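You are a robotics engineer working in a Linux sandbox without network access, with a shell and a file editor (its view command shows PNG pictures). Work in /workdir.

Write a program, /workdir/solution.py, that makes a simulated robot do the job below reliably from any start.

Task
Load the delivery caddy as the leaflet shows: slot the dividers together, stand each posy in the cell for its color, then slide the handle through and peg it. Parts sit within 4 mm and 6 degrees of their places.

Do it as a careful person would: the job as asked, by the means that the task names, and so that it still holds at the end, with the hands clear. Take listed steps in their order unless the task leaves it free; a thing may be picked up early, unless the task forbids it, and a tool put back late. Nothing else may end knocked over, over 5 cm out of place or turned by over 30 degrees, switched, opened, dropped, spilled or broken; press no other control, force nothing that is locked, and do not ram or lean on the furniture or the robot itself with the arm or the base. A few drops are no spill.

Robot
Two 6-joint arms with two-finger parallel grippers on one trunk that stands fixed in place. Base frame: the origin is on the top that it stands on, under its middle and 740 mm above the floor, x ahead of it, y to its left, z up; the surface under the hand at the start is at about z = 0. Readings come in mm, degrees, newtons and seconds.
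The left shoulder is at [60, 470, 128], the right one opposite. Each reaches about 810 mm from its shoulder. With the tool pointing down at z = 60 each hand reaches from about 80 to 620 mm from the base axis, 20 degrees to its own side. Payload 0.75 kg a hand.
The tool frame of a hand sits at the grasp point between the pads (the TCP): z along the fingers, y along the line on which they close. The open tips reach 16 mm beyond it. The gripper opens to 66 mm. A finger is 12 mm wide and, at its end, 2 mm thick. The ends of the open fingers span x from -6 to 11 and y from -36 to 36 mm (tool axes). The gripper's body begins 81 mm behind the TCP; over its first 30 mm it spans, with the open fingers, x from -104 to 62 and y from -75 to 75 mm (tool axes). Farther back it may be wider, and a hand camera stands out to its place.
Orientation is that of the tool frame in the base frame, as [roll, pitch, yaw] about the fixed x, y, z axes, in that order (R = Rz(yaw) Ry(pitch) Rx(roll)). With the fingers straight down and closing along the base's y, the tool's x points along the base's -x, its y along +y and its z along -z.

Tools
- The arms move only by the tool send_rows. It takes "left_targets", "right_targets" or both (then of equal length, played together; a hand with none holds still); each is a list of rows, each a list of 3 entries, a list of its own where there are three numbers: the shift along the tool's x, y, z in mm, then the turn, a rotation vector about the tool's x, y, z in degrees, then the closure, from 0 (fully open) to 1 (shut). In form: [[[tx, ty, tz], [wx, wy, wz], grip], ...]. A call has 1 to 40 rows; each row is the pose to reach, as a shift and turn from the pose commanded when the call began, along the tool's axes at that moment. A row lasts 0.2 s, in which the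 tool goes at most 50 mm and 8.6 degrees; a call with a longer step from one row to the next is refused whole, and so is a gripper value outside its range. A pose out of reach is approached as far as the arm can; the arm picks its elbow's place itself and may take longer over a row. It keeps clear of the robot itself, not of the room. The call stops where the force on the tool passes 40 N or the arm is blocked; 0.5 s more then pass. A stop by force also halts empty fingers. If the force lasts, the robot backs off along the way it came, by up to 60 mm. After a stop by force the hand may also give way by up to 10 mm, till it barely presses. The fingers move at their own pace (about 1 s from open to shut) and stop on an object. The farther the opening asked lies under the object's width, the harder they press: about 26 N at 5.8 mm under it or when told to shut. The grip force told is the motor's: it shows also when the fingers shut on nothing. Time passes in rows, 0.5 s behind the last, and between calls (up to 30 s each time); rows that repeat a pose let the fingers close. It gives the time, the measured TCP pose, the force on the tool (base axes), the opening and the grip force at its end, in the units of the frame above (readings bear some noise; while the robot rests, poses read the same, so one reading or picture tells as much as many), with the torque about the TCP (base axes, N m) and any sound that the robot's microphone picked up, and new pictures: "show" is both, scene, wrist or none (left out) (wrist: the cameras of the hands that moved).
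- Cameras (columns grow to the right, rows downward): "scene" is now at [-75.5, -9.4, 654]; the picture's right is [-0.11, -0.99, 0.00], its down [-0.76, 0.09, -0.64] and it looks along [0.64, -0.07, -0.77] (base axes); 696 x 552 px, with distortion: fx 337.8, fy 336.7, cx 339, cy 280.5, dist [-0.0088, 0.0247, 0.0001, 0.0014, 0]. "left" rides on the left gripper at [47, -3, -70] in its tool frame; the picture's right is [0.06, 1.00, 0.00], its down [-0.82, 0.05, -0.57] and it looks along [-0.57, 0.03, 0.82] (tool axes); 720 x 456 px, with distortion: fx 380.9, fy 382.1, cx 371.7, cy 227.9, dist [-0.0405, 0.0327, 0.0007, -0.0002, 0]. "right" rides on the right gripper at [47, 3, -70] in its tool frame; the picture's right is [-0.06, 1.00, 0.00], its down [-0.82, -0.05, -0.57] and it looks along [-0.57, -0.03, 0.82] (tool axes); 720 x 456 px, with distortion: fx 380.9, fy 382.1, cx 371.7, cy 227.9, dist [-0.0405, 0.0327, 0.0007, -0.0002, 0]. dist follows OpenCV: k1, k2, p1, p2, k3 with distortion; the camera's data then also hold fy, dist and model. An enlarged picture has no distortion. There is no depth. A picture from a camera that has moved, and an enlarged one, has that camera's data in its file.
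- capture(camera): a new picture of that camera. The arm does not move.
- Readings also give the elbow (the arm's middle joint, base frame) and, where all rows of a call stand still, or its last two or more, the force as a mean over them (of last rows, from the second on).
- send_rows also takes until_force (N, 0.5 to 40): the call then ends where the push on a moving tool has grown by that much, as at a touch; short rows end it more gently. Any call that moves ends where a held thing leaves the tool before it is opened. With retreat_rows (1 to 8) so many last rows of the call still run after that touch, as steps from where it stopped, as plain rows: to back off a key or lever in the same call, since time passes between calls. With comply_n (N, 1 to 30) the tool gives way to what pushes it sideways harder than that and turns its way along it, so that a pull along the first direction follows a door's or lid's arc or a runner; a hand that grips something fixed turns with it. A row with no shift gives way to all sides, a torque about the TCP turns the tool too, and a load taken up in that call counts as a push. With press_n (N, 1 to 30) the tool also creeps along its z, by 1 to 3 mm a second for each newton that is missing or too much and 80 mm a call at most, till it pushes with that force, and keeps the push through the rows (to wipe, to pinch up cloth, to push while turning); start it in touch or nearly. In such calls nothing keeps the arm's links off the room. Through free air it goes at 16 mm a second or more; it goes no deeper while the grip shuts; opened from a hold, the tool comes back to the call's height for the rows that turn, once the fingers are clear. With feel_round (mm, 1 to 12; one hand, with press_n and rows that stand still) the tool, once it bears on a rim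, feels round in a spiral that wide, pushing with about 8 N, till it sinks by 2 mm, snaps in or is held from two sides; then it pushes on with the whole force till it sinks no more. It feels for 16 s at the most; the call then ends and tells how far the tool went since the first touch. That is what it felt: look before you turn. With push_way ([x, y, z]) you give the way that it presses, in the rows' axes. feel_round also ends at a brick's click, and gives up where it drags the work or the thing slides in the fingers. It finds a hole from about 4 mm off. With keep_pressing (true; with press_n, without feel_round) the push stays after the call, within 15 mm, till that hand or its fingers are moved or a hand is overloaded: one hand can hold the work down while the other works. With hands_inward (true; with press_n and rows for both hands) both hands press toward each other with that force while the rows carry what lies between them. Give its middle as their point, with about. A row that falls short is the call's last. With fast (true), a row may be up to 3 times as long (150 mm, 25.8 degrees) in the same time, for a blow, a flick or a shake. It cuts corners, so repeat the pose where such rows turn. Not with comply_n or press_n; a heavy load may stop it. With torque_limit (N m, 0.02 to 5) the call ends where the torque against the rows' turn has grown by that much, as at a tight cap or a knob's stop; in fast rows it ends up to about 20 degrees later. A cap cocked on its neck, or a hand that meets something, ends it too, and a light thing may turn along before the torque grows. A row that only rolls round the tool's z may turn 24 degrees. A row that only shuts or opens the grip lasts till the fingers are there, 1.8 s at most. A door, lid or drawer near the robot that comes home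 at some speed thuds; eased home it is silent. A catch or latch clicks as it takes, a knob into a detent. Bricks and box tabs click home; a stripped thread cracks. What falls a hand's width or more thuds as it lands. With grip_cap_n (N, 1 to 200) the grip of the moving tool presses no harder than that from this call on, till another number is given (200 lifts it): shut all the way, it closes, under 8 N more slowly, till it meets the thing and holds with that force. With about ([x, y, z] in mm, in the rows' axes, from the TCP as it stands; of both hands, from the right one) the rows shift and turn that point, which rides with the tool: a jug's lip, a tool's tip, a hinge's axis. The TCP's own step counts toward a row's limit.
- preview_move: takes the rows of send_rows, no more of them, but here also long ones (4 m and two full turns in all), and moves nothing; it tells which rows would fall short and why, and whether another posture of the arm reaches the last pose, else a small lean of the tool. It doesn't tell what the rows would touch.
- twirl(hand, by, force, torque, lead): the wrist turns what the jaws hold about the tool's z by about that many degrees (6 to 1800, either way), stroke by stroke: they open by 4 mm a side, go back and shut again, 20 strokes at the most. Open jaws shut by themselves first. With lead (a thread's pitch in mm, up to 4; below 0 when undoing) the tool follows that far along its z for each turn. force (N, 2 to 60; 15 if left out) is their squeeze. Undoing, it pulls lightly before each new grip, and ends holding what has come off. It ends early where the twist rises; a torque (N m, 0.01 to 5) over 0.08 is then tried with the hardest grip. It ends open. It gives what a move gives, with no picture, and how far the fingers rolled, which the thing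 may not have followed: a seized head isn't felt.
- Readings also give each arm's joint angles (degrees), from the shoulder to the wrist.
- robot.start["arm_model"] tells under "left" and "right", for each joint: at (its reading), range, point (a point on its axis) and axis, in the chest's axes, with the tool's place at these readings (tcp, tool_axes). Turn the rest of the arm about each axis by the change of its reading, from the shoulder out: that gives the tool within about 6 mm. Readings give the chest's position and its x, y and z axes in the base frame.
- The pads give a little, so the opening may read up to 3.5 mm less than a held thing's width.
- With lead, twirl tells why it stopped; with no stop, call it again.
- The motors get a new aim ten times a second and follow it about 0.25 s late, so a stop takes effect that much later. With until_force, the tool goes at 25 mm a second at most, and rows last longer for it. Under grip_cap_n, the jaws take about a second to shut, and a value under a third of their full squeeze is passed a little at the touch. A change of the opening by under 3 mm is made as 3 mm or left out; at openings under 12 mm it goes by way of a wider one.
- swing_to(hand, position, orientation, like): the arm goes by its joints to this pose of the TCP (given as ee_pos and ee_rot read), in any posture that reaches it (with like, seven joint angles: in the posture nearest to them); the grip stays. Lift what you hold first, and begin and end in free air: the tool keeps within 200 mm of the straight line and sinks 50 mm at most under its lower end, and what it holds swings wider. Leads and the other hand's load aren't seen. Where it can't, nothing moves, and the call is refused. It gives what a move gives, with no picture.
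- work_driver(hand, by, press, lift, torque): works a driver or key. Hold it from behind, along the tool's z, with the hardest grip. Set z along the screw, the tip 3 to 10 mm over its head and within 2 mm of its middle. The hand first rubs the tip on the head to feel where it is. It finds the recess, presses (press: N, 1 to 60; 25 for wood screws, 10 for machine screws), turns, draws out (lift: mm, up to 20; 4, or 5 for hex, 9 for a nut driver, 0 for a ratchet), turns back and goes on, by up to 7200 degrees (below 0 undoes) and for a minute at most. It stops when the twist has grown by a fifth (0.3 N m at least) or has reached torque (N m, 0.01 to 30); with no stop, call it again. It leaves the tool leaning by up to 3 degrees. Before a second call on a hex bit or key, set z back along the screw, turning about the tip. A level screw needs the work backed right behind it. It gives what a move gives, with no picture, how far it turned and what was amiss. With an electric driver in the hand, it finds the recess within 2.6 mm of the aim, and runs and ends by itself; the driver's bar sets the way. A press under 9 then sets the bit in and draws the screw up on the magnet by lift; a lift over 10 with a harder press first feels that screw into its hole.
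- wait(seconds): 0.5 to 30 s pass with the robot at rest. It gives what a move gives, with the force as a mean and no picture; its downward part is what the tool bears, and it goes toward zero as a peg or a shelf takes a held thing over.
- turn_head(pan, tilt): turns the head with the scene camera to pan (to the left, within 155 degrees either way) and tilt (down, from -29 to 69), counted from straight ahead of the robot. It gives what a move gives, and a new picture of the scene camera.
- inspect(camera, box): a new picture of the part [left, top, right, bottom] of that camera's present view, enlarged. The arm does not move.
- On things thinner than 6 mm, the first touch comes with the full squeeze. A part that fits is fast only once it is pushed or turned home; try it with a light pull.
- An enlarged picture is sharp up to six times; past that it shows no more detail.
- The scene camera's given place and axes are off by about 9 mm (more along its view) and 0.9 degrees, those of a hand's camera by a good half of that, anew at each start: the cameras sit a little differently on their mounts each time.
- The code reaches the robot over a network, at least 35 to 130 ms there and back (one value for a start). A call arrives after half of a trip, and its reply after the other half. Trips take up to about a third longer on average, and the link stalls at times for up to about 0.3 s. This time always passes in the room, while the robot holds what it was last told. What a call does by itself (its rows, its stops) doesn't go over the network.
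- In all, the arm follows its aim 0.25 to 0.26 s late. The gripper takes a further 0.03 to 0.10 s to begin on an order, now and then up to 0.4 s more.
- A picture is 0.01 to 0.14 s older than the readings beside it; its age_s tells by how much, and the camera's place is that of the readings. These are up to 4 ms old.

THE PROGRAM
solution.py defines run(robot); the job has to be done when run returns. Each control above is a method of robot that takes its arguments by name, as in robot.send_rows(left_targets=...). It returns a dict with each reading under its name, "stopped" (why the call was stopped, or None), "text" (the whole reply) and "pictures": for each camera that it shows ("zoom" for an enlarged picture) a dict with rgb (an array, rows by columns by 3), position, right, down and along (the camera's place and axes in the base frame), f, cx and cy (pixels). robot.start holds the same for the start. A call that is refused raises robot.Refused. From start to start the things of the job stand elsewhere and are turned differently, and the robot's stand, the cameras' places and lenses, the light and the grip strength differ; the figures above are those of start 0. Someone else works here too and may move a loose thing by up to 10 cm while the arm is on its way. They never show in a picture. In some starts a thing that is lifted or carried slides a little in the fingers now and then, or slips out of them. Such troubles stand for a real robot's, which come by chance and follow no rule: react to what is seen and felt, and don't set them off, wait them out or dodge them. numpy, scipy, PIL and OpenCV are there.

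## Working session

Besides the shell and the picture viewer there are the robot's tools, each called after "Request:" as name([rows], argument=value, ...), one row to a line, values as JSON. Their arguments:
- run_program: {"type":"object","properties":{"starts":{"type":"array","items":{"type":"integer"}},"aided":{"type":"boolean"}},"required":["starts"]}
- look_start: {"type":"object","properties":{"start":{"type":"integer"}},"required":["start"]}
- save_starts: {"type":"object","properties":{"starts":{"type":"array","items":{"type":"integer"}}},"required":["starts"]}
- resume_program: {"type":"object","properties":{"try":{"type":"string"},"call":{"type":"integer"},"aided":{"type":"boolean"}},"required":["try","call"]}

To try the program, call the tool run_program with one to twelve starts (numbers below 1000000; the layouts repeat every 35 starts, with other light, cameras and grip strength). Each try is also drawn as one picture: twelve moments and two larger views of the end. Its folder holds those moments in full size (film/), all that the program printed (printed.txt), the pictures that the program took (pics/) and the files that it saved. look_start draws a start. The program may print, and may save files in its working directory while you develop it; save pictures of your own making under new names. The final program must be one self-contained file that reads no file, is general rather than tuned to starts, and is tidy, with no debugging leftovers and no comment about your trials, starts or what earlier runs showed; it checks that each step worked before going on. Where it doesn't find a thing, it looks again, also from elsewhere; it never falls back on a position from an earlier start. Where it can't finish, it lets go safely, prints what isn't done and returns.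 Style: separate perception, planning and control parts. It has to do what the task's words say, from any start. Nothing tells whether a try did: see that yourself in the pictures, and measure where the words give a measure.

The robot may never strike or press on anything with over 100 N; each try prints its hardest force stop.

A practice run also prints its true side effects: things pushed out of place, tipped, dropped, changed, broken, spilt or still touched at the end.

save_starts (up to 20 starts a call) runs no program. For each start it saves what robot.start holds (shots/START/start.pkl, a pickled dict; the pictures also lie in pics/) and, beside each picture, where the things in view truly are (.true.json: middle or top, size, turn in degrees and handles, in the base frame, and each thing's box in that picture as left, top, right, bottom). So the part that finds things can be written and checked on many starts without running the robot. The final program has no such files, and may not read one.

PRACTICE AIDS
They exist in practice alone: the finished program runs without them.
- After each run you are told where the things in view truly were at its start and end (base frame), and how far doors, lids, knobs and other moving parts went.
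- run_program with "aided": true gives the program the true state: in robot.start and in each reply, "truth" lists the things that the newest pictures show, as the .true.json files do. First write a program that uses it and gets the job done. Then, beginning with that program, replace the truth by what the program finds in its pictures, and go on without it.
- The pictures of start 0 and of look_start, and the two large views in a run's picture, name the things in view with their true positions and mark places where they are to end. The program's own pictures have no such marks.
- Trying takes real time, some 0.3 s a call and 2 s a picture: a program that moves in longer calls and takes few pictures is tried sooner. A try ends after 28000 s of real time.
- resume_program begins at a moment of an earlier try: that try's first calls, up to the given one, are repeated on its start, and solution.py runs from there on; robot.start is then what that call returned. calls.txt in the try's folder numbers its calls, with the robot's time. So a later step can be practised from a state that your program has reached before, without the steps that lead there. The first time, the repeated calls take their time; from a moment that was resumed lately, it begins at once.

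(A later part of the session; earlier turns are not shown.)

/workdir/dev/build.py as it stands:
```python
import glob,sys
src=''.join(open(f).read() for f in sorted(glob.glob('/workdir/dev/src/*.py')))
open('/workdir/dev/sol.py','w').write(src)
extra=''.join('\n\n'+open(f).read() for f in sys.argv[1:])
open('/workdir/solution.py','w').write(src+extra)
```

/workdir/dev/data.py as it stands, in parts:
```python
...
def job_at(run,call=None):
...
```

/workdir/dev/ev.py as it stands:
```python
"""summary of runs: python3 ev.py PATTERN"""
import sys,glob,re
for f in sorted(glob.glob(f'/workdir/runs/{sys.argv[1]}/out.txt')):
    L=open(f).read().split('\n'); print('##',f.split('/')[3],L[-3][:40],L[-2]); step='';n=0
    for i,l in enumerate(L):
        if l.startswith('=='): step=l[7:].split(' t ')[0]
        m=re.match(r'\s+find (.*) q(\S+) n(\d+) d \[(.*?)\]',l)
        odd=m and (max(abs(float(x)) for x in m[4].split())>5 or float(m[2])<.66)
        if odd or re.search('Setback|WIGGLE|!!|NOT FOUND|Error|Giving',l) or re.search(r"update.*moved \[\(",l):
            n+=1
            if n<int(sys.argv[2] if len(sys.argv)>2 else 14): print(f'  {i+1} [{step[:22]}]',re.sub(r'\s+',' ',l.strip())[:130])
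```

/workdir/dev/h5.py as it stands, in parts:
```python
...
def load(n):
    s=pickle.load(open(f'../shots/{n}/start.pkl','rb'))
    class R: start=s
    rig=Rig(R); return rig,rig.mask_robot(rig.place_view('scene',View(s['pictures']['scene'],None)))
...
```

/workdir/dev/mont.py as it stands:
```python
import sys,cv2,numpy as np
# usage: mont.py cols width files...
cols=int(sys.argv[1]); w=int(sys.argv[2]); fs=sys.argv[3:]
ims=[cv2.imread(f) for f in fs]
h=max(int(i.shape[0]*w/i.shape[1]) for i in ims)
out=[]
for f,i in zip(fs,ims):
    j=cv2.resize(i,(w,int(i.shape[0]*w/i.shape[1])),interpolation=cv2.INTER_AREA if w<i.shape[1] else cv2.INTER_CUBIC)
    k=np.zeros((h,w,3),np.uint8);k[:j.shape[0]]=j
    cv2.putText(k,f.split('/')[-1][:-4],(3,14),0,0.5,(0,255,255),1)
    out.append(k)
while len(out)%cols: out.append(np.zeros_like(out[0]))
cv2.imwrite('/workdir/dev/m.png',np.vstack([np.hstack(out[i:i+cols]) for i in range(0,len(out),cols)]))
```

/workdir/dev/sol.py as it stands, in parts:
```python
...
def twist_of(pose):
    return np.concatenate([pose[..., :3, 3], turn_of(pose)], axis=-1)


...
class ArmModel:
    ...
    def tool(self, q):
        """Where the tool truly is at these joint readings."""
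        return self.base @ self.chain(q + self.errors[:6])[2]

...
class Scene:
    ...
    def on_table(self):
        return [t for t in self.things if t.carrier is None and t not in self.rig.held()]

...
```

Request:
run_program(starts=[175,177,178,179,180,186,187,192,204,207,208,209], aided=true)

```text
start 175: the program ran to its end; ended at 721 s after 518 calls; force stops 0; side effects: none; picture: runs/019_start175/film.png
truly, at the start (base frame, mm): delivery caddy middle [317.0, 45.0, 87.0], turned -90.0 degrees; long divider middle [400.0, 331.0, 28.0], turned 0.0 degrees; short divider middle [325.0, 295.0, 28.0], turned 0.0 degrees; short divider middle [475.0, 295.0, 28.0], turned 0.0 degrees; short divider middle [400.0, 259.0, 28.0], turned 0.0 degrees; table posy middle [411.0, -278.0, 62.0], turned -80.0 degrees; table posy middle [241.0, -205.0, 62.0], turned 4.0 degrees; table posy middle [553.0, -358.0, 62.0], turned -85.0 degrees; table posy middle [103.0, -316.0, 62.0], turned -115.0 degrees; table posy middle [132.0, -151.0, 62.0], turned 69.0 degrees; table posy middle [310.0, -325.0, 62.0], turned 14.0 degrees; table posy middle [358.0, -179.0, 62.0], turned -118.0 degrees; table posy middle [223.0, -335.0, 62.0], turned -60.0 degrees; handle bar middle [200.0, 26.0, 9.0], turned -88.0 degrees; handle peg middle [263.0, 382.0, 8.0], turned 175.0 degrees; handle peg middle [457.0, 159.0, 8.0], turned 30.0 degrees
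truly, at the end (base frame, mm): delivery caddy middle [317.0, 45.0, 87.0], turned -90.0 degrees; long divider middle [316.0, 44.0, 32.0], turned -90.0 degrees; short divider middle [316.0, -19.0, 32.0], turned 0.0 degrees; short divider middle [317.0, 108.0, 32.0], turned 0.0 degrees; short divider middle [316.0, 45.0, 32.0], turned 0.0 degrees; table posy middle [286.0, 139.0, 72.0], turned -20.0 degrees; table posy middle [349.0, 12.0, 72.0], turned 3.0 degrees; table posy middle [349.0, -50.0, 72.0], turned -86.0 degrees; table posy middle [286.0, -48.0, 72.0], turned -124.0 degrees; table posy middle [349.0, 138.0, 72.0], turned 118.0 degrees; table posy middle [348.0, 77.0, 72.0], turned 35.0 degrees; table posy middle [286.0, 77.0, 72.0], turned -88.0 degrees; table posy middle [285.0, 12.0, 72.0], turned -11.0 degrees; handle bar middle [317.0, 43.0, 151.0], turned -90.0 degrees; handle peg middle [318.0, 190.0, 157.0], turned 15.0 degrees; handle peg middle [316.0, -101.0, 157.0], turned 135.0 degrees
0 setbacks; The caddy is loaded. done 518 225 931

start 177: the program ran to its end; ended at 760 s after 526 calls; force stops 0; side effects: cd bar is still touched; picture: runs/019_start177/film.png
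truly, at the start (base frame, mm): delivery caddy middle [336.0, 162.0, 87.0], turned 93.0 degrees; long divider middle [403.0, 546.0, 28.0], turned 6.0 degrees; short divider middle [332.0, 502.0, 28.0], turned 6.0 degrees; short divider middle [481.0, 518.0, 28.0], turned 6.0 degrees; short divider middle [410.0, 474.0, 28.0], turned 6.0 degrees; table posy middle [414.0, -34.0, 62.0], turned 172.0 degrees; table posy middle [542.0, -186.0, 62.0], turned -20.0 degrees; table posy middle [505.0, -77.0, 62.0], turned -46.0 degrees; table posy middle [134.0, -45.0, 62.0], turned 45.0 degrees; table posy middle [144.0, -159.0, 62.0], turned -158.0 degrees; table posy middle [405.0, -123.0, 62.0], turned -35.0 degrees; table posy middle [310.0, -29.0, 62.0], turned 84.0 degrees; table posy middle [224.0, -61.0, 62.0], turned 115.0 degrees; handle bar middle [104.0, 220.0, 9.0], turned 73.0 degrees; handle peg middle [281.0, 393.0, 8.0], turned -97.0 degrees; handle peg middle [216.0, 188.0, 8.0], turned 111.0 degrees
truly, at the end (base frame, mm): delivery caddy middle [328.0, 179.0, 87.0], turned 90.0 degrees; long divider middle [328.0, 178.0, 32.0], turned -90.0 degrees; short divider middle [328.0, 242.0, 32.0], turned 0.0 degrees; short divider middle [328.0, 179.0, 32.0], turned 0.0 degrees; short divider middle [327.0, 115.0, 32.0], turned 0.0 degrees; table posy middle [296.0, 273.0, 72.0], turned -158.0 degrees; table posy middle [297.0, 211.0, 72.0], turned 52.0 degrees; table posy middle [296.0, 146.0, 72.0], turned -21.0 degrees; table posy middle [360.0, 272.0, 72.0], turned -136.0 degrees; table posy middle [297.0, 83.0, 72.0], turned -89.0 degrees; table posy middle [361.0, 210.0, 72.0], turned 32.0 degrees; table posy middle [359.0, 146.0, 72.0], turned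 73.0 degrees; table posy middle [359.0, 83.0, 72.0], turned 46.0 degrees; handle bar middle [364.0, 478.0, 253.0], turned -180.0 degrees; handle peg middle [184.0, 3.0, 8.0], turned -135.0 degrees; handle peg middle [216.0, 188.0, 8.0], turned 111.0 degrees
2 setbacks; ValueError: matmul: Input operand 1 has a mismatch in its core dimension 0, with gufunc signature (n done 526 221 936

start 178: the program ran to its end; ended at 647 s after 466 calls; force stops 0; side effects: none; picture: runs/019_start178/film.png
truly, at the start (base frame, mm): delivery caddy middle [345.0, 80.0, 87.0], turned -90.0 degrees; long divider middle [452.0, 409.0, 28.0], turned -3.0 degrees; short divider middle [376.0, 377.0, 28.0], turned -3.0 degrees; short divider middle [525.0, 369.0, 28.0], turned -3.0 degrees; short divider middle [449.0, 337.0, 28.0], turned -3.0 degrees; table posy middle [171.0, -189.0, 62.0], turned 8.0 degrees; table posy middle [294.0, -133.0, 62.0], turned 82.0 degrees; table posy middle [366.0, -121.0, 62.0], turned 88.0 degrees; table posy middle [513.0, -193.0, 62.0], turned 79.0 degrees; table posy middle [657.0, -240.0, 62.0], turned 109.0 degrees; table posy middle [473.0, -73.0, 62.0], turned 171.0 degrees; table posy middle [469.0, 115.0, 62.0], turned -175.0 degrees; table posy middle [400.0, -252.0, 62.0], turned 84.0 degrees; handle bar middle [126.0, 103.0, 9.0], turned 70.0 degrees; handle peg middle [338.0, 247.0, 8.0], turned -24.0 degrees; handle peg middle [417.0, 260.0, 8.0], turned 84.0 degrees
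truly, at the end (base frame, mm): delivery caddy middle [345.0, 79.0, 87.0], turned -90.0 degrees; long divider middle [345.0, 79.0, 32.0], turned -90.0 degrees; short divider middle [345.0, 16.0, 32.0], turned 0.0 degrees; short divider middle [345.0, 143.0, 32.0], turned 0.0 degrees; short divider middle [345.0, 79.0, 32.0], turned 0.0 degrees; table posy middle [378.0, 111.0, 72.0], turned 28.0 degrees; table posy middle [376.0, 47.0, 72.0], turned 92.0 degrees; table posy middle [312.0, 49.0, 72.0], turned 79.0 degrees; table posy middle [314.0, -16.0, 72.0], turned -11.0 degrees; table posy middle [377.0, 174.0, 72.0], turned 108.0 degrees; table posy middle [313.0, 172.0, 72.0], turned 161.0 degrees; table posy middle [314.0, 110.0, 72.0], turned -55.0 degrees; table posy middle [375.0, -15.0, 72.0], turned 64.0 degrees; handle bar middle [126.0, 103.0, 9.0], turned 70.0 degrees; handle peg middle [338.0, 247.0, 8.0], turned -24.0 degrees; handle peg middle [417.0, 260.0, 8.0], turned 84.0 degrees
0 setbacks; ValueError: matmul: Input operand 1 has a mismatch in its core dimension 0, with gufunc signature (n done 466 186 789

start 179: the program ran to its end; ended at 767 s after 556 calls; force stops 0; side effects: none; picture: runs/019_start179/film.png
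truly, at the start (base frame, mm): delivery caddy middle [359.0, 14.0, 87.0], turned -91.0 degrees; long divider middle [386.0, 365.0, 28.0], turned -2.0 degrees; short divider middle [309.0, 332.0, 28.0], turned -2.0 degrees; short divider middle [459.0, 326.0, 28.0], turned -2.0 degrees; short divider middle [383.0, 293.0, 28.0], turned -2.0 degrees; table posy middle [463.0, -319.0, 62.0], turned 150.0 degrees; table posy middle [371.0, -318.0, 62.0], turned 97.0 degrees; table posy middle [547.0, -314.0, 62.0], turned -165.0 degrees; table posy middle [76.0, -156.0, 62.0], turned -98.0 degrees; table posy middle [68.0, -253.0, 62.0], turned -94.0 degrees; table posy middle [323.0, -217.0, 62.0], turned 130.0 degrees; table posy middle [131.0, -37.0, 62.0], turned 16.0 degrees; table posy middle [153.0, -298.0, 62.0], turned 103.0 degrees; handle bar middle [227.0, 61.0, 9.0], turned -91.0 degrees; handle peg middle [185.0, 381.0, 8.0], turned -173.0 degrees; handle peg middle [172.0, 95.0, 8.0], turned -88.0 degrees
truly, at the end (base frame, mm): delivery caddy middle [359.0, 14.0, 87.0], turned -91.0 degrees; long divider middle [359.0, 14.0, 32.0], turned -91.0 degrees; short divider middle [361.0, 78.0, 32.0], turned -1.0 degrees; short divider middle [358.0, 13.0, 32.0], turned -1.0 degrees; short divider middle [357.0, -49.0, 32.0], turned -1.0 degrees; table posy middle [330.0, 110.0, 72.0], turned -90.0 degrees; table posy middle [329.0, 47.0, 72.0], turned 147.0 degrees; table posy middle [328.0, -17.0, 72.0], turned -156.0 degrees; table posy middle [392.0, 109.0, 72.0], turned -166.0 degrees; table posy middle [325.0, -79.0, 72.0], turned -114.0 degrees; table posy middle [392.0, 46.0, 72.0], turned 149.0 degrees; table posy middle [390.0, -16.0, 72.0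], turned -34.0 degrees; table posy middle [388.0, -79.0, 72.0], turned -74.0 degrees; handle bar middle [359.0, 13.0, 151.0], turned -91.0 degrees; handle peg middle [355.0, -132.0, 157.0], turned 156.0 degrees; handle peg middle [362.0, 159.0, 157.0], turned -1.0 degrees
0 setbacks; The caddy is loaded. done 556 225 918

start 180: the program ran to its end; ended at 805 s after 596 calls; force stops 1, the hardest at 51 N; side effects: cd peg is still touched; picture: runs/019_start180/film.png
truly, at the start (base frame, mm): delivery caddy middle [320.0, 158.0, 87.0], turned -88.0 degrees; long divider middle [394.0, 468.0, 28.0], turned -5.0 degrees; short divider middle [315.0, 440.0, 28.0], turned -5.0 degrees; short divider middle [465.0, 425.0, 28.0], turned -5.0 degrees; short divider middle [387.0, 397.0, 28.0], turned -5.0 degrees; table posy middle [454.0, -192.0, 62.0], turned -5.0 degrees; table posy middle [129.0, -5.0, 62.0], turned -104.0 degrees; table posy middle [473.0, 157.0, 62.0], turned -98.0 degrees; table posy middle [87.0, 104.0, 62.0], turned 127.0 degrees; table posy middle [127.0, -203.0, 62.0], turned 143.0 degrees; table posy middle [374.0, -84.0, 62.0], turned 180.0 degrees; table posy middle [249.0, -191.0, 62.0], turned -157.0 degrees; table posy middle [449.0, 2.0, 62.0], turned 16.0 degrees; handle bar middle [199.0, 104.0, 9.0], turned -92.0 degrees; handle peg middle [178.0, 402.0, 8.0], turned 7.0 degrees; handle peg middle [151.0, 352.0, 8.0], turned 98.0 degrees
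truly, at the end (base frame, mm): delivery caddy middle [320.0, 158.0, 87.0], turned -88.0 degrees; long divider middle [320.0, 158.0, 32.0], turned -88.0 degrees; short divider middle [320.0, 159.0, 32.0], turned 2.0 degrees; short divider middle [318.0, 222.0, 32.0], turned 2.0 degrees; short divider middle [322.0, 95.0, 32.0], turned 2.0 degrees; table posy middle [284.0, 251.0, 72.0], turned 87.0 degrees; table posy middle [352.0, 128.0, 72.0], turned -108.0 degrees; table posy middle [292.0, 125.0, 72.0], turned -16.0 degrees; table posy middle [349.0, 253.0, 72.0], turned -151.0 degrees; table posy middle [293.0, 61.0, 72.0], turned -173.0 degrees; table posy middle [351.0, 191.0, 72.0], turned -138.0 degrees; table posy middle [286.0, 189.0, 72.0], turned 163.0 degrees; table posy middle [354.0, 64.0, 72.0], turned -22.0 degrees; handle bar middle [320.0, 158.0, 151.0], turned 92.0 degrees; handle peg middle [201.0, 465.0, 289.0], turned 79.0 degrees; handle peg middle [315.0, 303.0, 157.0], turned 153.0 degrees
3 setbacks; ValueError: matmul: Input operand 1 has a mismatch in its core dimension 0, with gufunc signature (n done 596 255 980

start 186: the program ran to its end; ended at 734 s after 514 calls; force stops 0; side effects: cd bar is still touched; picture: runs/019_start186/film.png
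truly, at the start (base frame, mm): delivery caddy middle [324.0, 158.0, 87.0], turned -81.0 degrees; long divider middle [442.0, 441.0, 28.0], turned 4.0 degrees; short divider middle [370.0, 400.0, 28.0], turned 4.0 degrees; short divider middle [519.0, 411.0, 28.0], turned 4.0 degrees; short divider middle [447.0, 369.0, 28.0], turned 4.0 degrees; table posy middle [300.0, -245.0, 62.0], turned 75.0 degrees; table posy middle [395.0, -31.0, 62.0], turned 174.0 degrees; table posy middle [426.0, -208.0, 62.0], turned -87.0 degrees; table posy middle [330.0, -163.0, 62.0], turned 154.0 degrees; table posy middle [254.0, -42.0, 62.0], turned 22.0 degrees; table posy middle [94.0, 1.0, 62.0], turned 15.0 degrees; table posy middle [598.0, -158.0, 62.0], turned -83.0 degrees; table posy middle [142.0, -110.0, 62.0], turned -95.0 degrees; handle bar middle [461.0, 51.0, 9.0], turned -95.0 degrees; handle peg middle [218.0, 518.0, 8.0], turned -106.0 degrees; handle peg middle [115.0, 150.0, 8.0], turned -172.0 degrees
truly, at the end (base frame, mm): delivery caddy middle [309.0, 195.0, 87.0], turned -84.0 degrees; long divider middle [309.0, 195.0, 32.0], turned -85.0 degrees; short divider middle [315.0, 132.0, 32.0], turned 6.0 degrees; short divider middle [303.0, 258.0, 32.0], turned 6.0 degrees; short divider middle [309.0, 195.0, 32.0], turned 6.0 degrees; table posy middle [338.0, 230.0, 72.0], turned 161.0 degrees; table posy middle [345.0, 165.0, 72.0], turned 170.0 degrees; table posy middle [281.0, 159.0, 72.0], turned -40.0 degrees; table posy middle [287.0, 97.0, 72.0], turned 160.0 degrees; table posy middle [332.0, 292.0, 72.0], turned 127.0 degrees; table posy middle [269.0, 286.0, 72.0], turned -160.0 degrees; table posy middle [275.0, 224.0, 72.0], turned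 -38.0 degrees; table posy middle [351.0, 103.0, 72.0], turned -80.0 degrees; handle bar middle [358.0, 464.0, 247.0], turned 0.0 degrees; handle peg middle [218.0, 518.0, 8.0], turned -106.0 degrees; handle peg middle [115.0, 150.0, 8.0], turned -172.0 degrees
2 setbacks; ValueError: matmul: Input operand 1 has a mismatch in its core dimension 0, with gufunc signature (n done 514 214 927

start 187: the program ran to its end; ended at 775 s after 542 calls; force stops 0; side effects: none; picture: runs/019_start187/film.png
truly, at the start (base frame, mm): delivery caddy middle [303.0, 1.0, 87.0], turned -103.0 degrees; long divider middle [376.0, 293.0, 28.0], turned -5.0 degrees; short divider middle [298.0, 264.0, 28.0], turned -5.0 degrees; short divider middle [448.0, 252.0, 28.0], turned -5.0 degrees; short divider middle [370.0, 222.0, 28.0], turned -5.0 degrees; table posy middle [108.0, -176.0, 62.0], turned 86.0 degrees; table posy middle [242.0, -212.0, 62.0], turned 44.0 degrees; table posy middle [372.0, -311.0, 62.0], turned 88.0 degrees; table posy middle [139.0, -291.0, 62.0], turned -45.0 degrees; table posy middle [279.0, -355.0, 62.0], turned 122.0 degrees; table posy middle [511.0, -301.0, 62.0], turned -145.0 degrees; table posy middle [485.0, -421.0, 62.0], turned 96.0 degrees; table posy middle [-1.0, -322.0, 62.0], turned 170.0 degrees; handle bar middle [179.0, -33.0, 9.0], turned -90.0 degrees; handle peg middle [124.0, 83.0, 8.0], turned -146.0 degrees; handle peg middle [125.0, 336.0, 8.0], turned -153.0 degrees
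truly, at the end (base frame, mm): delivery caddy middle [304.0, 1.0, 87.0], turned -104.0 degrees; long divider middle [304.0, 1.0, 32.0], turned 76.0 degrees; short divider middle [289.0, -61.0, 32.0], turned -14.0 degrees; short divider middle [319.0, 62.0, 32.0], turned -14.0 degrees; short divider middle [304.0, 1.0, 32.0], turned -14.0 degrees; table posy middle [343.0, 25.0, 72.0], turned 122.0 degrees; table posy middle [326.0, -38.0, 72.0], turned 29.0 degrees; table posy middle [314.0, -98.0, 72.0], turned 84.0 degrees; table posy middle [250.0, -83.0, 72.0], turned -68.0 degrees; table posy middle [357.0, 84.0, 72.0], turned 114.0 degrees; table posy middle [295.0, 100.0, 72.0], turned -79.0 degrees; table posy middle [282.0, 39.0, 72.0], turned 162.0 degrees; table posy middle [267.0, -24.0, 72.0], turned -74.0 degrees; handle bar middle [303.0, -1.0, 151.0], turned -103.0 degrees; handle peg middle [337.0, 141.0, 157.0], turned -7.0 degrees; handle peg middle [269.0, -144.0, 157.0], turned -179.0 degrees
0 setbacks; The caddy is loaded. done 542 225 957

start 192: the program ran to its end; ended at 721 s after 531 calls; force stops 0; side effects: none; picture: runs/019_start192/film.png
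truly, at the start (base frame, mm): delivery caddy middle [319.0, 1.0, 87.0], turned -87.0 degrees; long divider middle [350.0, 281.0, 28.0], turned 0.0 degrees; short divider middle [275.0, 245.0, 28.0], turned 0.0 degrees; short divider middle [425.0, 245.0, 28.0], turned 0.0 degrees; short divider middle [350.0, 209.0, 28.0], turned 0.0 degrees; table posy middle [227.0, -358.0, 62.0], turned -71.0 degrees; table posy middle [116.0, -9.0, 62.0], turned -96.0 degrees; table posy middle [405.0, -337.0, 62.0], turned 89.0 degrees; table posy middle [242.0, -186.0, 62.0], turned -176.0 degrees; table posy middle [115.0, -243.0, 62.0], turned 175.0 degrees; table posy middle [347.0, -204.0, 62.0], turned -51.0 degrees; table posy middle [131.0, -331.0, 62.0], turned -91.0 degrees; table posy middle [579.0, -295.0, 62.0], turned 42.0 degrees; handle bar middle [182.0, -33.0, 9.0], turned -88.0 degrees; handle peg middle [100.0, 310.0, 8.0], turned 168.0 degrees; handle peg middle [227.0, 332.0, 8.0], turned 6.0 degrees
truly, at the end (base frame, mm): delivery caddy middle [319.0, 1.0, 87.0], turned -87.0 degrees; long divider middle [319.0, 1.0, 32.0], turned -87.0 degrees; short divider middle [321.0, -62.0, 32.0], turned 3.0 degrees; short divider middle [319.0, 2.0, 32.0], turned 3.0 degrees; short divider middle [316.0, 65.0, 32.0], turned 3.0 degrees; table posy middle [284.0, 94.0, 72.0], turned -128.0 degrees; table posy middle [351.0, -30.0, 72.0], turned -113.0 degrees; table posy middle [355.0, -92.0, 72.0], turned 69.0 degrees; table posy middle [346.0, 98.0, 72.0], turned -173.0 degrees; table posy middle [293.0, -96.0, 72.0], turned 148.0 degrees; table posy middle [349.0, 35.0, 72.0], turned -30.0 degrees; table posy middle [286.0, 32.0, 72.0], turned 132.0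 degrees; table posy middle [290.0, -31.0, 72.0], turned 46.0 degrees; handle bar middle [319.0, 0.0, 151.0], turned -88.0 degrees; handle peg middle [324.0, -145.0, 157.0], turned 171.0 degrees; handle peg middle [312.0, 146.0, 157.0], turned 4.0 degrees
0 setbacks; The caddy is loaded. done 531 225 944

start 204: the program ran to its end; ended at 729 s after 567 calls; force stops 0; side effects: none; picture: runs/019_start204/film.png
truly, at the start (base frame, mm): delivery caddy middle [367.0, 70.0, 87.0], turned 86.0 degrees; long divider middle [400.0, 331.0, 28.0], turned 0.0 degrees; short divider middle [325.0, 295.0, 28.0], turned 0.0 degrees; short divider middle [475.0, 295.0, 28.0], turned 0.0 degrees; short divider middle [400.0, 259.0, 28.0], turned 0.0 degrees; table posy middle [155.0, -174.0, 62.0], turned -166.0 degrees; table posy middle [289.0, -203.0, 62.0], turned -73.0 degrees; table posy middle [601.0, -300.0, 62.0], turned -37.0 degrees; table posy middle [203.0, -318.0, 62.0], turned 106.0 degrees; table posy middle [116.0, -56.0, 62.0], turned -8.0 degrees; table posy middle [380.0, -125.0, 62.0], turned -134.0 degrees; table posy middle [469.0, -307.0, 62.0], turned -170.0 degrees; table posy middle [397.0, -241.0, 62.0], turned 91.0 degrees; handle bar middle [204.0, 64.0, 9.0], turned -86.0 degrees; handle peg middle [116.0, 42.0, 8.0], turned -167.0 degrees; handle peg middle [332.0, 401.0, 8.0], turned 132.0 degrees
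truly, at the end (base frame, mm): delivery caddy middle [368.0, 70.0, 87.0], turned 85.0 degrees; long divider middle [368.0, 70.0, 32.0], turned 85.0 degrees; short divider middle [363.0, 7.0, 32.0], turned -5.0 degrees; short divider middle [368.0, 70.0, 32.0], turned -5.0 degrees; short divider middle [373.0, 133.0, 32.0], turned -5.0 degrees; table posy middle [402.0, 100.0, 72.0], turned -149.0 degrees; table posy middle [397.0, 37.0, 72.0], turned -78.0 degrees; table posy middle [334.0, 41.0, 72.0], turned -31.0 degrees; table posy middle [330.0, -22.0, 72.0], turned 102.0 degrees; table posy middle [407.0, 163.0, 72.0], turned -12.0 degrees; table posy middle [343.0, 167.0, 72.0], turned -99.0 degrees; table posy middle [339.0, 105.0, 72.0], turned -126.0 degrees; table posy middle [392.0, -27.0, 72.0], turned 178.0 degrees; handle bar middle [368.0, 68.0, 151.0], turned -94.0 degrees; handle peg middle [357.0, -78.0, 157.0], turned 151.0 degrees; handle peg middle [380.0, 213.0, 157.0], turned 8.0 degrees
0 setbacks; The caddy is loaded. done 567 225 915

start 207: the program ran to its end; ended at 777 s after 559 calls; force stops 0; side effects: none; picture: runs/019_start207/film.png
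truly, at the start (base frame, mm): delivery caddy middle [333.0, -54.0, 87.0], turned -94.0 degrees; long divider middle [467.0, 298.0, 28.0], turned -3.0 degrees; short divider middle [390.0, 266.0, 28.0], turned -3.0 degrees; short divider middle [540.0, 259.0, 28.0], turned -3.0 degrees; short divider middle [463.0, 226.0, 28.0], turned -3.0 degrees; table posy middle [447.0, -364.0, 62.0], turned -52.0 degrees; table posy middle [112.0, -88.0, 62.0], turned 116.0 degrees; table posy middle [598.0, -385.0, 62.0], turned -136.0 degrees; table posy middle [76.0, -222.0, 62.0], turned 158.0 degrees; table posy middle [176.0, -379.0, 62.0], turned -148.0 degrees; table posy middle [439.0, -282.0, 62.0], turned -97.0 degrees; table posy middle [465.0, -178.0, 62.0], turned -82.0 degrees; table posy middle [323.0, -273.0, 62.0], turned 111.0 degrees; handle bar middle [220.0, 163.0, 9.0], turned 1.0 degrees; handle peg middle [244.0, 323.0, 8.0], turned -160.0 degrees; handle peg middle [184.0, 51.0, 8.0], turned -166.0 degrees
truly, at the end (base frame, mm): delivery caddy middle [333.0, -54.0, 87.0], turned -94.0 degrees; long divider middle [333.0, -54.0, 32.0], turned -94.0 degrees; short divider middle [329.0, -118.0, 32.0], turned 176.0 degrees; short divider middle [337.0, 9.0, 32.0], turned 176.0 degrees; short divider middle [333.0, -54.0, 32.0], turned -4.0 degrees; table posy middle [308.0, 42.0, 72.0], turned 14.0 degrees; table posy middle [363.0, -88.0, 72.0], turned 113.0 degrees; table posy middle [359.0, -150.0, 72.0], turned -145.0 degrees; table posy middle [370.0, 38.0, 72.0], turned 104.0 degrees; table posy middle [295.0, -147.0, 72.0], turned -117.0 degrees; table posy middle [366.0, -26.0, 72.0], turned -87.0 degrees; table posy middle [303.0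, -20.0, 72.0], turned -117.0 degrees; table posy middle [301.0, -84.0, 72.0], turned 128.0 degrees; handle bar middle [333.0, -55.0, 151.0], turned -94.0 degrees; handle peg middle [322.0, -200.0, 157.0], turned -169.0 degrees; handle peg middle [343.0, 90.0, 157.0], turned -5.0 degrees
0 setbacks; The caddy is loaded. done 559 240 972

start 208: the program ran to its end; ended at 769 s after 559 calls; force stops 0; side effects: none; picture: runs/019_start208/film.png
truly, at the start (base frame, mm): delivery caddy middle [352.0, 148.0, 87.0], turned 105.0 degrees; long divider middle [400.0, 431.0, 28.0], turned 0.0 degrees; short divider middle [325.0, 395.0, 28.0], turned 0.0 degrees; short divider middle [475.0, 395.0, 28.0], turned 0.0 degrees; short divider middle [400.0, 359.0, 28.0], turned 0.0 degrees; table posy middle [101.0, -56.0, 62.0], turned -62.0 degrees; table posy middle [196.0, -103.0, 62.0], turned 98.0 degrees; table posy middle [550.0, -200.0, 62.0], turned 143.0 degrees; table posy middle [97.0, 148.0, 62.0], turned 142.0 degrees; table posy middle [335.0, -164.0, 62.0], turned -106.0 degrees; table posy middle [429.0, -166.0, 62.0], turned -85.0 degrees; table posy middle [385.0, -73.0, 62.0], turned -59.0 degrees; table posy middle [119.0, -260.0, 62.0], turned -169.0 degrees; handle bar middle [202.0, 154.0, 9.0], turned -91.0 degrees; handle peg middle [285.0, 478.0, 8.0], turned -142.0 degrees; handle peg middle [234.0, 485.0, 8.0], turned 15.0 degrees
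truly, at the end (base frame, mm): delivery caddy middle [352.0, 148.0, 87.0], turned 105.0 degrees; long divider middle [351.0, 148.0, 32.0], turned -75.0 degrees; short divider middle [351.0, 148.0, 32.0], turned 14.0 degrees; short divider middle [367.0, 86.0, 32.0], turned 14.0 degrees; short divider middle [335.0, 209.0, 32.0], turned -165.0 degrees; table posy middle [376.0, 187.0, 72.0], turned -68.0 degrees; table posy middle [313.0, 170.0, 72.0], turned 122.0 degrees; table posy middle [330.0, 110.0, 72.0], turned 166.0 degrees; table posy middle [359.0, 248.0, 72.0], turned -154.0 degrees; table posy middle [345.0, 48.0, 72.0], turned -85.0 degrees; table posy middle [297.0, 233.0, 72.0], turned 49.0 degrees; table posy middle [391.0, 126.0, 72.0], turned -35.0 degrees; table posy middle [406.0, 64.0, 72.0], turned -96.0 degrees; handle bar middle [352.0, 147.0, 151.0], turned -75.0 degrees; handle peg middle [316.0, 288.0, 157.0], turned 11.0 degrees; handle peg middle [388.0, 6.0, 157.0], turned -160.0 degrees
0 setbacks; The caddy is loaded. done 559 225 952

start 209: the program ran to its end; ended at 733 s after 557 calls; force stops 0; side effects: none; picture: runs/019_start209/film.png
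truly, at the start (base frame, mm): delivery caddy middle [343.0, 62.0, 87.0], turned -87.0 degrees; long divider middle [391.0, 344.0, 28.0], turned -5.0 degrees; short divider middle [313.0, 315.0, 28.0], turned -5.0 degrees; short divider middle [463.0, 302.0, 28.0], turned -5.0 degrees; short divider middle [385.0, 273.0, 28.0], turned -5.0 degrees; table posy middle [446.0, -284.0, 62.0], turned 42.0 degrees; table posy middle [432.0, -198.0, 62.0], turned 108.0 degrees; table posy middle [586.0, -313.0, 62.0], turned -106.0 degrees; table posy middle [113.0, 26.0, 62.0], turned -61.0 degrees; table posy middle [118.0, -233.0, 62.0], turned -5.0 degrees; table posy middle [475.0, -103.0, 62.0], turned 18.0 degrees; table posy middle [211.0, -232.0, 62.0], turned -61.0 degrees; table posy middle [306.0, -256.0, 62.0], turned -57.0 degrees; handle bar middle [176.0, 42.0, 9.0], turned -91.0 degrees; handle peg middle [218.0, 415.0, 8.0], turned 100.0 degrees; handle peg middle [140.0, 269.0, 8.0], turned 149.0 degrees
truly, at the end (base frame, mm): delivery caddy middle [342.0, 62.0, 87.0], turned -87.0 degrees; long divider middle [342.0, 62.0, 32.0], turned -87.0 degrees; short divider middle [339.0, 126.0, 32.0], turned 3.0 degrees; short divider middle [345.0, -1.0, 32.0], turned 3.0 degrees; short divider middle [343.0, 63.0, 32.0], turned 3.0 degrees; table posy middle [372.0, 95.0, 72.0], turned 76.0 degrees; table posy middle [310.0, 93.0, 72.0], turned 152.0 degrees; table posy middle [380.0, -30.0, 72.0], turned -122.0 degrees; table posy middle [371.0, 157.0, 72.0], turned -95.0 degrees; table posy middle [317.0, -35.0, 72.0], turned 38.0 degrees; table posy middle [306.0, 156.0, 72.0], turned 162.0 degrees; table posy middle [376.0, 33.0, 72.0], turned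 2.0 degrees; table posy middle [313.0, 30.0, 72.0], turned -23.0 degrees; handle bar middle [343.0, 62.0, 151.0], turned -87.0 degrees; handle peg middle [334.0, 208.0, 157.0], turned 5.0 degrees; handle peg middle [351.0, -83.0, 157.0], turned -161.0 degrees
0 setbacks; The caddy is loaded. done 557 225 941
```

```bash
cd /workdir/dev; ls ../runs | tail -1; python3 ev.py "$(ls ../runs | tail -1 | cut -c1-3)*" 10
```

```text
019_start209
## 019_start175 The caddy is loaded. done 518 225 931
  243 [right peg] WIGGLE peg 2.0 lag 9.8 call 501
## 019_start177 ValueError: matmul: Input operand 1 has  done 526 221 936
  214 [handle] WIGGLE bar 2.0 lag 8.3 call 481
  215 [handle] WIGGLE bar 3.5 lag 7.2 call 482
  216 [handle] Setback: the bar does not go in.
  221 [handle] find caddy q0.89 n730 d [-3.2 8. 0. 0. -0. -1. ] o 64
  226 [handle] WIGGLE bar 2.0 lag 8.5 call 504
  227 [handle] WIGGLE bar 3.5 lag 7.3 call 505
  228 [handle] Setback: the bar does not go in.
  268 [handle] ValueError: matmul: Input operand 1 has a mismatch in its core dimension 0, with gufunc signature (n?,k),(k,m?)->(n?,m?) (size 3 i
## 019_start178 ValueError: matmul: Input operand 1 has  done 466 186 789
  184 [purple posy of the fro] WIGGLE purple posy 2.0 lag 4.8 call 448
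  247 [handle] ValueError: matmul: Input operand 1 has a mismatch in its core dimension 0, with gufunc signature (n?,k),(k,m?)->(n?,m?) (size 3 i
## 019_start179 The caddy is loaded. done 556 225 918
## 019_start180 ValueError: matmul: Input operand 1 has  done 596 255 980
  147 [white posy of the fron] find white posy q0.86 n156 d [ 3.5 -0.6 10. 0.4 4. -0.2] o 39
  201 [handle] Setback: the peg has been moved.
  203 [handle] update 4 lost [] moved [('peg', [91.0, 290.0, 8.0])]
  245 [right peg] !! call 553 send_rows stopped in row 1 (left hand): the force on the tool passed its limit at 51 N (the readings are from after th
  246 [right peg] Setback: the left arm stopped: stopped in row 1 (left hand): the force on the tool passed its limit at 51 N (the readings are from
  256 [right peg] Setback: the left arm stopped: out of reach.
  296 [right peg] ValueError: matmul: Input operand 1 has a mismatch in its core dimension 0, with gufunc signature (n?,k),(k,m?)->(n?,m?) (size 3 i
## 019_start186 ValueError: matmul: Input operand 1 has  done 514 214 927
  202 [handle] find bar q0.94 n651 d [ 0.6 -1.4 -1.3 0.8 5.2 0.5] o 59
  209 [handle] WIGGLE bar 2.0 lag 6.4 call 462
  211 [handle] WIGGLE bar 2.0 lag 7.5 call 464
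  212 [handle] WIGGLE bar 3.5 lag 5.9 call 465
  213 [handle] find caddy q0.91 n657 d [-7.6 19.8 -0. -0. -0. -1.6] o 62
  215 [handle] Setback: the bar pushes against the caddy.
  222 [handle] WIGGLE bar 2.0 lag 7.2 call 489
  223 [handle] WIGGLE bar 3.5 lag 4.5 call 490
  225 [handle] WIGGLE bar 2.0 lag 9.3 call 492
## 019_start187 The caddy is loaded. done 542 225 957
## 019_start192 The caddy is loaded. done 531 225 944
## 019_start204 The caddy is loaded. done 567 225 915
  185 [purple posy of the fro] WIGGLE purple posy 2.0 lag 4.9 call 455
## 019_start207 The caddy is loaded. done 559 240 972
  65 [left short divider] find short divider q0.88 n230 d [ 3. 0.1 5.9 0.2 20.6 -0.4] o 17
  167 [yellow posy of the fro] find yellow posy q0.64 n76 d [-1.3 2.1 1.7 0. -0.1 -0. ] o 47
  180 [purple posy of the fro] find purple posy q0.65 n83 d [-1.3 0.8 1.6 0.1 0. -0. ] o 51
## 019_start208 The caddy is loaded. done 559 225 952
  170 [purple posy of the fro] find purple posy q0.64 n75 d [ 0.3 0.1 2.3 -0. 0.1 -0. ] o 46
## 019_start209 The caddy is loaded. done 557 225 941
  236 [right peg] find peg q0.65 n90 d [ 1.3 -0.1 -0.2 -0.4 3.7 -1.1] o 69
```

```bash
cd /workdir/runs && for r in 177 178 180 186; do grep -B12 "^ValueError" 019_start$r/out.txt | grep "File" | sed 's/.*in //' | tr '\n' ' '; echo; done; sed -n 198,236p 019_start177/out.txt | cut -c1-140; echo; sed -n 196,232p 019_start186/out.txt | cut -c1-140; echo; sed -n '192,208p;240,260p' 019_start180/out.txt | cut -c1-260
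```

```text
g update loaded_shape apply 
g update loaded_shape apply 
g update loaded_shape apply 
g update loaded_shape apply 
  plan peg [269. 385.   7.] 4.4 Pick left lean 100 at -11 (5.3s) call 427
   find peg q0.66 n231 d [-0.8 -0.1  0.2 -0.  -0.1 -0.1]  o 58
   grip 629.4 left [261.1 385.3  17.6] F [-1.0, -0.2, 3.8] o 14.8 19.5  
  plan peg [266. 385.  29.] 4.2 Lay left  (3.8s) call 436
   find peg q0.79 n93 d [-1.3 -0.2  2.3 -0.2  2.   0.4]  o 59
  plan bar [ 93. 211.   9.] 5.0 Pick left lean 30 at 145 (2.8s) call 445
   find bar q0.95 n357 d [-0.1  0.1  0.4  0.1  0.   0. ]  o 60
   grip 660.8 left [134.7 349.8  17.2] F [0.8, -4.6, 0.4] o 17.3 32.8  
  plan bar [ 92. 212.  43.] 3.4 Lay left  (1.4s) call 454
   find bar q0.94 n271 d [ 0.  -0.4  0.3  0.4  0.3 -0.1]  o 61
  plan bar [100.   0.   9.] 0.4 Pick left lean 15 at 153 (0.0s) call 463
   find bar q0.96 n665 d [ 0.2  0.1 -0.  -0.   0.1 -0.2]  o 62
   grip 686.0 left [100.8 154.1  19.4] F [1.6, 0.3, 8.5] o 17.5 32.4  
  plan bar [99.  1. 43.] 0.4 Insert left  (0.0s) call 471
   find bar q0.95 n457 d [-0.2  0.1  0.1 -0.2 -0.5  0.2]  o 63
   stage [-0.6  0.8 -0.9 -0.1 -0.1 -0. ] F [4.3, -7.6, 0.5] o 17.5
   WIGGLE bar 2.0 lag 8.3 call 481
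   WIGGLE bar 3.5 lag 7.2 call 482
Setback: the bar does not go in.
   RECOVER False call 485
   update 4 lost [] moved []
== the handle t 712.9 real 877 call 493
  plan bar [ 343. -172.  151.] 0.4 Insert left  (0.0s) call 493
   find caddy q0.89 n730 d [-3.2  8.   0.   0.  -0.  -1. ]  o 64
   find bar q0.95 n475 d [-0.5 -0.  -0.9 -0.1  0.9  0.1]  o 65
  plan bar [ 343. -172.  149.] 0.3 Insert left  (0.0s) call 496
   find bar q0.99 n526 d [ 0.7 -0.3  0.2  0.1  0.2 -0.1]  o 66
   stage [ 0.  -0.5  0.8 -0.1  0.2  0.3] F [5.5, -9.6, 1.0] o 17.5
   WIGGLE bar 2.0 lag 8.5 call 504
   WIGGLE bar 3.5 lag 7.3 call 505
Setback: the bar does not go in.
   RECOVER True call 508
   update 7 lost [] moved []
Traceback (most recent call last):
  File "solution.py", line 2121, in run
    try: _run(robot)
         ~~~~^^^^^^^
  File "solution.py", line 2012, in run
    job.work()

   seat the purple posy of the front row True [ 0.4 -0.8  1.7]
== the handle t 603.6 real 729 call 427
  plan bar [455.  59.   9.] 3.4 Pick right lean 0 at -150 (4.1s) call 427
   find bar q0.94 n464 d [-0.3 -0.1  0.4 -0.  -0.   0. ]  o 58
   grip 615.6 right [443.1 -90.5  20.4] F [0.8, 1.5, 7.4] o 17.5 33.0  
  plan bar [455.  58.  42.] 3.4 Lay right  (1.9s) call 435
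   find bar q0.94 n651 d [ 0.6 -1.4 -1.3  0.8  5.2  0.5]  o 59
  plan bar [175. -75.  11.] 0.4 Pick left lean 15 at 153 (0.1s) call 443
   find bar q0.96 n758 d [-0.3  0.4 -0.6 -0.1  0.1  0.1]  o 60
   grip 648.4 left [175.7  78.5  21.3] F [-0.6, -0.6, 4.1] o 17.5 33.1  
  plan bar [177. -73.  44.] 0.5 Insert left  (0.0s) call 453
   find bar q0.97 n694 d [-0.7 -0.2  2.2 -0.5 -0.1 -0.1]  o 61
   stage [ 0.5  0.5 -0.9  0.1 -0.2 -0.1] F [4.6, -7.4, 0.2] o 17.5
   WIGGLE bar 2.0 lag 6.4 call 462
   stage [-4.4  6.7  5.8 -0.2  0.9 -0.9] F [5.6, -11.9, -1.7] o 17.5
   WIGGLE bar 2.0 lag 7.5 call 464
   WIGGLE bar 3.5 lag 5.9 call 465
   find caddy q0.91 n657 d [-7.6 19.8 -0.  -0.  -0.  -1.6]  o 62
   find bar q0.95 n802 d [-0.3 -0.2 -0.8  0.2  1.6  0. ]  o 63
Setback: the bar pushes against the caddy.
   RECOVER False call 472
   update 4 lost [] moved []
== the handle t 679.2 real 844 call 480
  plan bar [ 368. -156.  148.] 0.3 Insert left  (0.0s) call 480
   find bar q0.92 n680 d [ 1.7  0.8  0.2 -0.1  0.1  0. ]  o 64
   stage [-0.1  0.2  1.  -0.1  0.1  0. ] F [4.1, -5.4, 0.0] o 17.5
   WIGGLE bar 2.0 lag 7.2 call 489
   WIGGLE bar 3.5 lag 4.5 call 490
   stage [-4.   4.6  8.2 -0.4  0.9 -0.8] F [3.3, -7.6, -2.2] o 17.5
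   WIGGLE bar 2.0 lag 9.3 call 492
   WIGGLE bar 3.5 lag 6.0 call 493
Setback: the bar does not go in.
   RECOVER True call 497
   update 7 lost [] moved []
Traceback (most recent call last):
  File "solution.py", line 2121, in run
    try: _run(robot)

   seat the pink posy of the front row True [ 0.6 -0.7  1.8]
   find white posy q0.87 n166 d [-0.2 -0.  -0.2  0.1  0.3 -0. ]  o 56
   seat the white posy of the front row True [-0.1 -1.   1.7]
   find yellow posy q0.97 n240 d [ 0.1 -0.2  0.  -0.1 -0.1  0. ]  o 57
   seat the yellow posy of the front row True [1.7 0.2 1.8]
   find purple posy q0.91 n177 d [ 0.3  0.  -0.1 -0.1 -0.1  0. ]  o 58
   seat the purple posy of the front row True [1.1 1.8 1.5]
== the handle t 612.5 real 732 call 448
   find peg block q0.86 n116 d [ 0.  -0.2  0.3 -0.   0.1  0.1]  o 59
Setback: the peg has been moved.
   RECOVER False call 452
   update 4 lost [] moved [('peg', [91.0, 290.0, 8.0])]
== the handle t 621.0 real 763 call 460
   find peg block q0.87 n117 d [-0.1  0.1  0.  -0.  -0.  -0.2]  o 60
   grip 632.4 left [200.7 368.4  33.9] F [0.3, -0.5, 4.5] o 33.4 18.5  
   find peg block q0.84 n69 d [ 0.1 -0.1 -0.2 -0.2 -0.4 -0. ]  o 61
  plan bar [193. 108.   9.] 2.1 Pick left lean 0 at -156 (0.1s) call 476
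   seat the left peg True [ 1.   0.5 -1.2]
== the right peg t 734.9 real 905 call 546
  plan peg [173. 403.   8.] 9.7 Pick left lean 60 at -9 (5.1s) call 546
   find peg q0.74 n139 d [ 0.3  0.7 -1.4  0.1  0.  -0. ]  o 72
   TEXT time_s: 752.2 | left_ee_pos: [183.0, 375.0, 18.7] | left_ee_rot: [168.0, -29.9, 98.7] | left_wrist_force: [-1.2, -3.9, 11.5] | left_moment: [-0.11, 0.25, 0.05] | left_opening: 28.7 | left_grasp_force: 0.1 | left_joint angles: [64.0, -2.9, 0.0, 147.0, -
   !! call 553 send_rows stopped in row 1 (left hand): the force on the tool passed its limit at 51 N (the readings are from after the stop); the commanded pose is now the measured one | []
Setback: the left arm stopped: stopped in row 1 (left hand): the force on the tool passed its limit at 51 N (the readings are from after the stop); the commanded pose is now the measured one.
   RECOVER False call 555
   update 7 lost [] moved []
== the right peg t 754.8 real 930 call 563
  plan peg [174. 404.   7.] 19.0 Pick left lean 50 at -8 (5.2s) call 563
   find peg q0.81 n217 d [-0.2 -0.3  1.2  0.   0.   0.4]  o 73
   grip 773.0 left [176.1 383.5  14.9] F [-0.3, -0.4, 1.6] o 14.7 19.2  
  plan peg [172. 406.  29.] 5.0 Lay left  (2.4s) call 573
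   find peg q0.92 n219 d [-0.2  0.2  0.4  0.2  0.8 -0.1]  o 74
   TEXT time_s: 785.4 | left_ee_pos: [155.5, 62.5, 43.2] | left_ee_rot: [-179.3, -41.4, -3.7] | left_wrist_force: [-0.7, -0.5, 1.9] | left_moment: [0.05, -0.08, 0.05] | left_opening: 14.7 | left_grasp_force: 19.0 | left_joint angles: [95.2, 22.6, 0.0, 106.5, -
Setback: the left arm stopped: out of reach.
   RECOVER True call 578
   update 10 lost [] moved []
Traceback (most recent call last):
  File "solution.py", line 2121, in run
```

```bash
cd /workdir/runs && sed -n '244p;255p' 019_start180/out.txt | cut -c200-500; sed -n 548,556p 019_start180/calls.txt | tr '\n' ';'; cd ..; python3 dev/mont.py 1 1400 runs/019_start180/o072* runs/019_start180/o074*; cd dev; python3 build.py dbg.py; python3 -c "
from data import *
L=pickle.load(open('../runs/019_start180/log.pkl','rb')); job=job_at('019_start180',546); a=job.arms[0]
for h,q0,ld,w,path,q1,learn,held in L[-26:-10]: print(h,len(path),a.model.tool(path[-1])[:3,3].round(1),a.model.tool(q1)[:3,3].round(1),w.round(1),q1.round(0))
print([(str(t),twist_of(t.pose).round(0)) for t in job.scene.on_table()])
"
```

```text
sp_force: 0.1 | left_joint angles: [64.0, -2.9, 0.0, 147.0, -22.6, 63.4, -5.4] | left_elbow: [79.0, 430.0, 430.8] | right_ee_pos: [178.8, -146.9, 308.5] | right_ee_rot: [178.0, 38.8, -115.1] | right_wrist_force: [-0.4, -0.6, -1.6] | 
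p_force: 19.0 | left_joint angles: [95.2, 22.6, 0.0, 106.5, -47.7, 63.3, -61.1] | left_elbow: [44.7, 301.0, 382.1] | left hand out of reach, approached as far as the arm can: row 2 (row 2: the arm would meet the robot's body; s
548 747.8 s inspect;549 748.0 s inspect;550 748.3 s capture;551 749.9 s send_rows;552 751.1 s send_rows;553 752.2 s send_rows;554 753.2 s send_rows;555 754.8 s send_rows;556 755.0 s capture;left 5 [309.4 320.1 217.6] [310.4 319.2 219.5] [ 0.1  0.  -0.  -0.1 -0.   0.3] [ 32. -12. 105.  -2.  86. 122.]
right 6 [172.8 155.4 309.7] [171.7 155.5 309.1] [ 0.1  0.2  0.1 -0.1 -0.   0.3] [ 71. -26. 108.  -2.  59.   6.]
left 19 [114.6 297.8  73.5] [115.7 298.4  73.3] [-0.  -0.   0.3  0.  -0.1 -0.1] [ 62. -23. 145.   9.  61.  72.]
left 2 [111.5 296.8  50.8] [110.4 297.2  51.7] [ 0.3 -0.1  0.1 -0.1 -0.1  0.3] [ 64. -20. 148.  10.  55.  72.]
left 3 [106.  295.1  18.3] [106.6 295.9  18.5] [-0.   0.1  0.   0.1 -0.2 -0.2] [ 65. -14. 151.  12.  45.  70.]
left 2 [105.8 295.5  39.4] [105.5 294.9  39.4] [ 0.1  0.1  0.1  0.1 -0.4 -0. ] [ 65. -18. 149.  11.  51.  71.]
left 39 [308.3 325.  221.9] [307.2 326.8 220.4] [ 0.1  0.1  0.  -0.  -0.1  0.3] [ -10.  -10.  136.   74.   90. -129.]
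left 1 [308.3 324.2 222.1] [308.1 324.  222. ] [ 0.2 -0.   0.1  0.6 -0.2 -0.1] [ -10.  -10.  136.   75.   90. -129.]
left 2 [308.5 318.2 207.1] [309.3 318.8 206.4] [ 0.2 -0.1  0.1  0.5 -0.3 -0. ] [  -8.   -8.  138.   76.   88. -132.]
left 2 [308.5 318.2 191.1] [308.6 318.3 190.1] [ 0.2 -0.3  0.1  0.4 -0.2  0.1] [  -8.   -6.  139.   76.   87. -136.]
left 1 [308.4 318.5 191.5] [308.8 318.5 190.2] [ 0.2 -0.2  0.1  0.3 -0.2  0. ] [  -8.   -5.  140.   77.   88. -137.]
left 2 [308.4 318.1 176.5] [309.5 317.5 176.2] [ 0.1 -0.2  0.1  0.2 -0.2  0. ] [  -8.   -2.  141.   77.   88. -141.]
left 5 [307.5 371.6 183.5] [307.6 371.4 183.4] [ 0.1 -0.1  0.1  0.2 -0.1  0. ] [ -20.   -1.  137.   68.   96. -140.]
left 29 [169.2 355.8  64. ] [169.4 354.7  64.3] [-0.1 -0.2  0.2  0.3 -0.1 -0.2] [ 68.  -8. 139. -19.  76.  -7.]
left 3 [171.4 367.8  43.8] [172.5 368.2  44.8] [ 0.   0.1  0.1 -0.1  0.1  0.1] [ 66.  -6. 143. -21.  71.  -7.]
left 3 [174.4 384.8  15.7] [174.1 383.3  18.3] [ 0.2  0.2  0.1  0.  -0.1  0.4] [ 64.  -3. 147. -23.  63.  -5.]
[('caddy', array([314., 162.,  -0.,  -0.,  -0., -88.])), ('rack', array([386., 437.,  -0.,   0.,   0.,  -6.])), ('peg block', array([220., 436.,   0.,  -0.,   0.,  83.])), ('peg', array([173., 403.,   8.,  64.,  72., -64.]))]
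```

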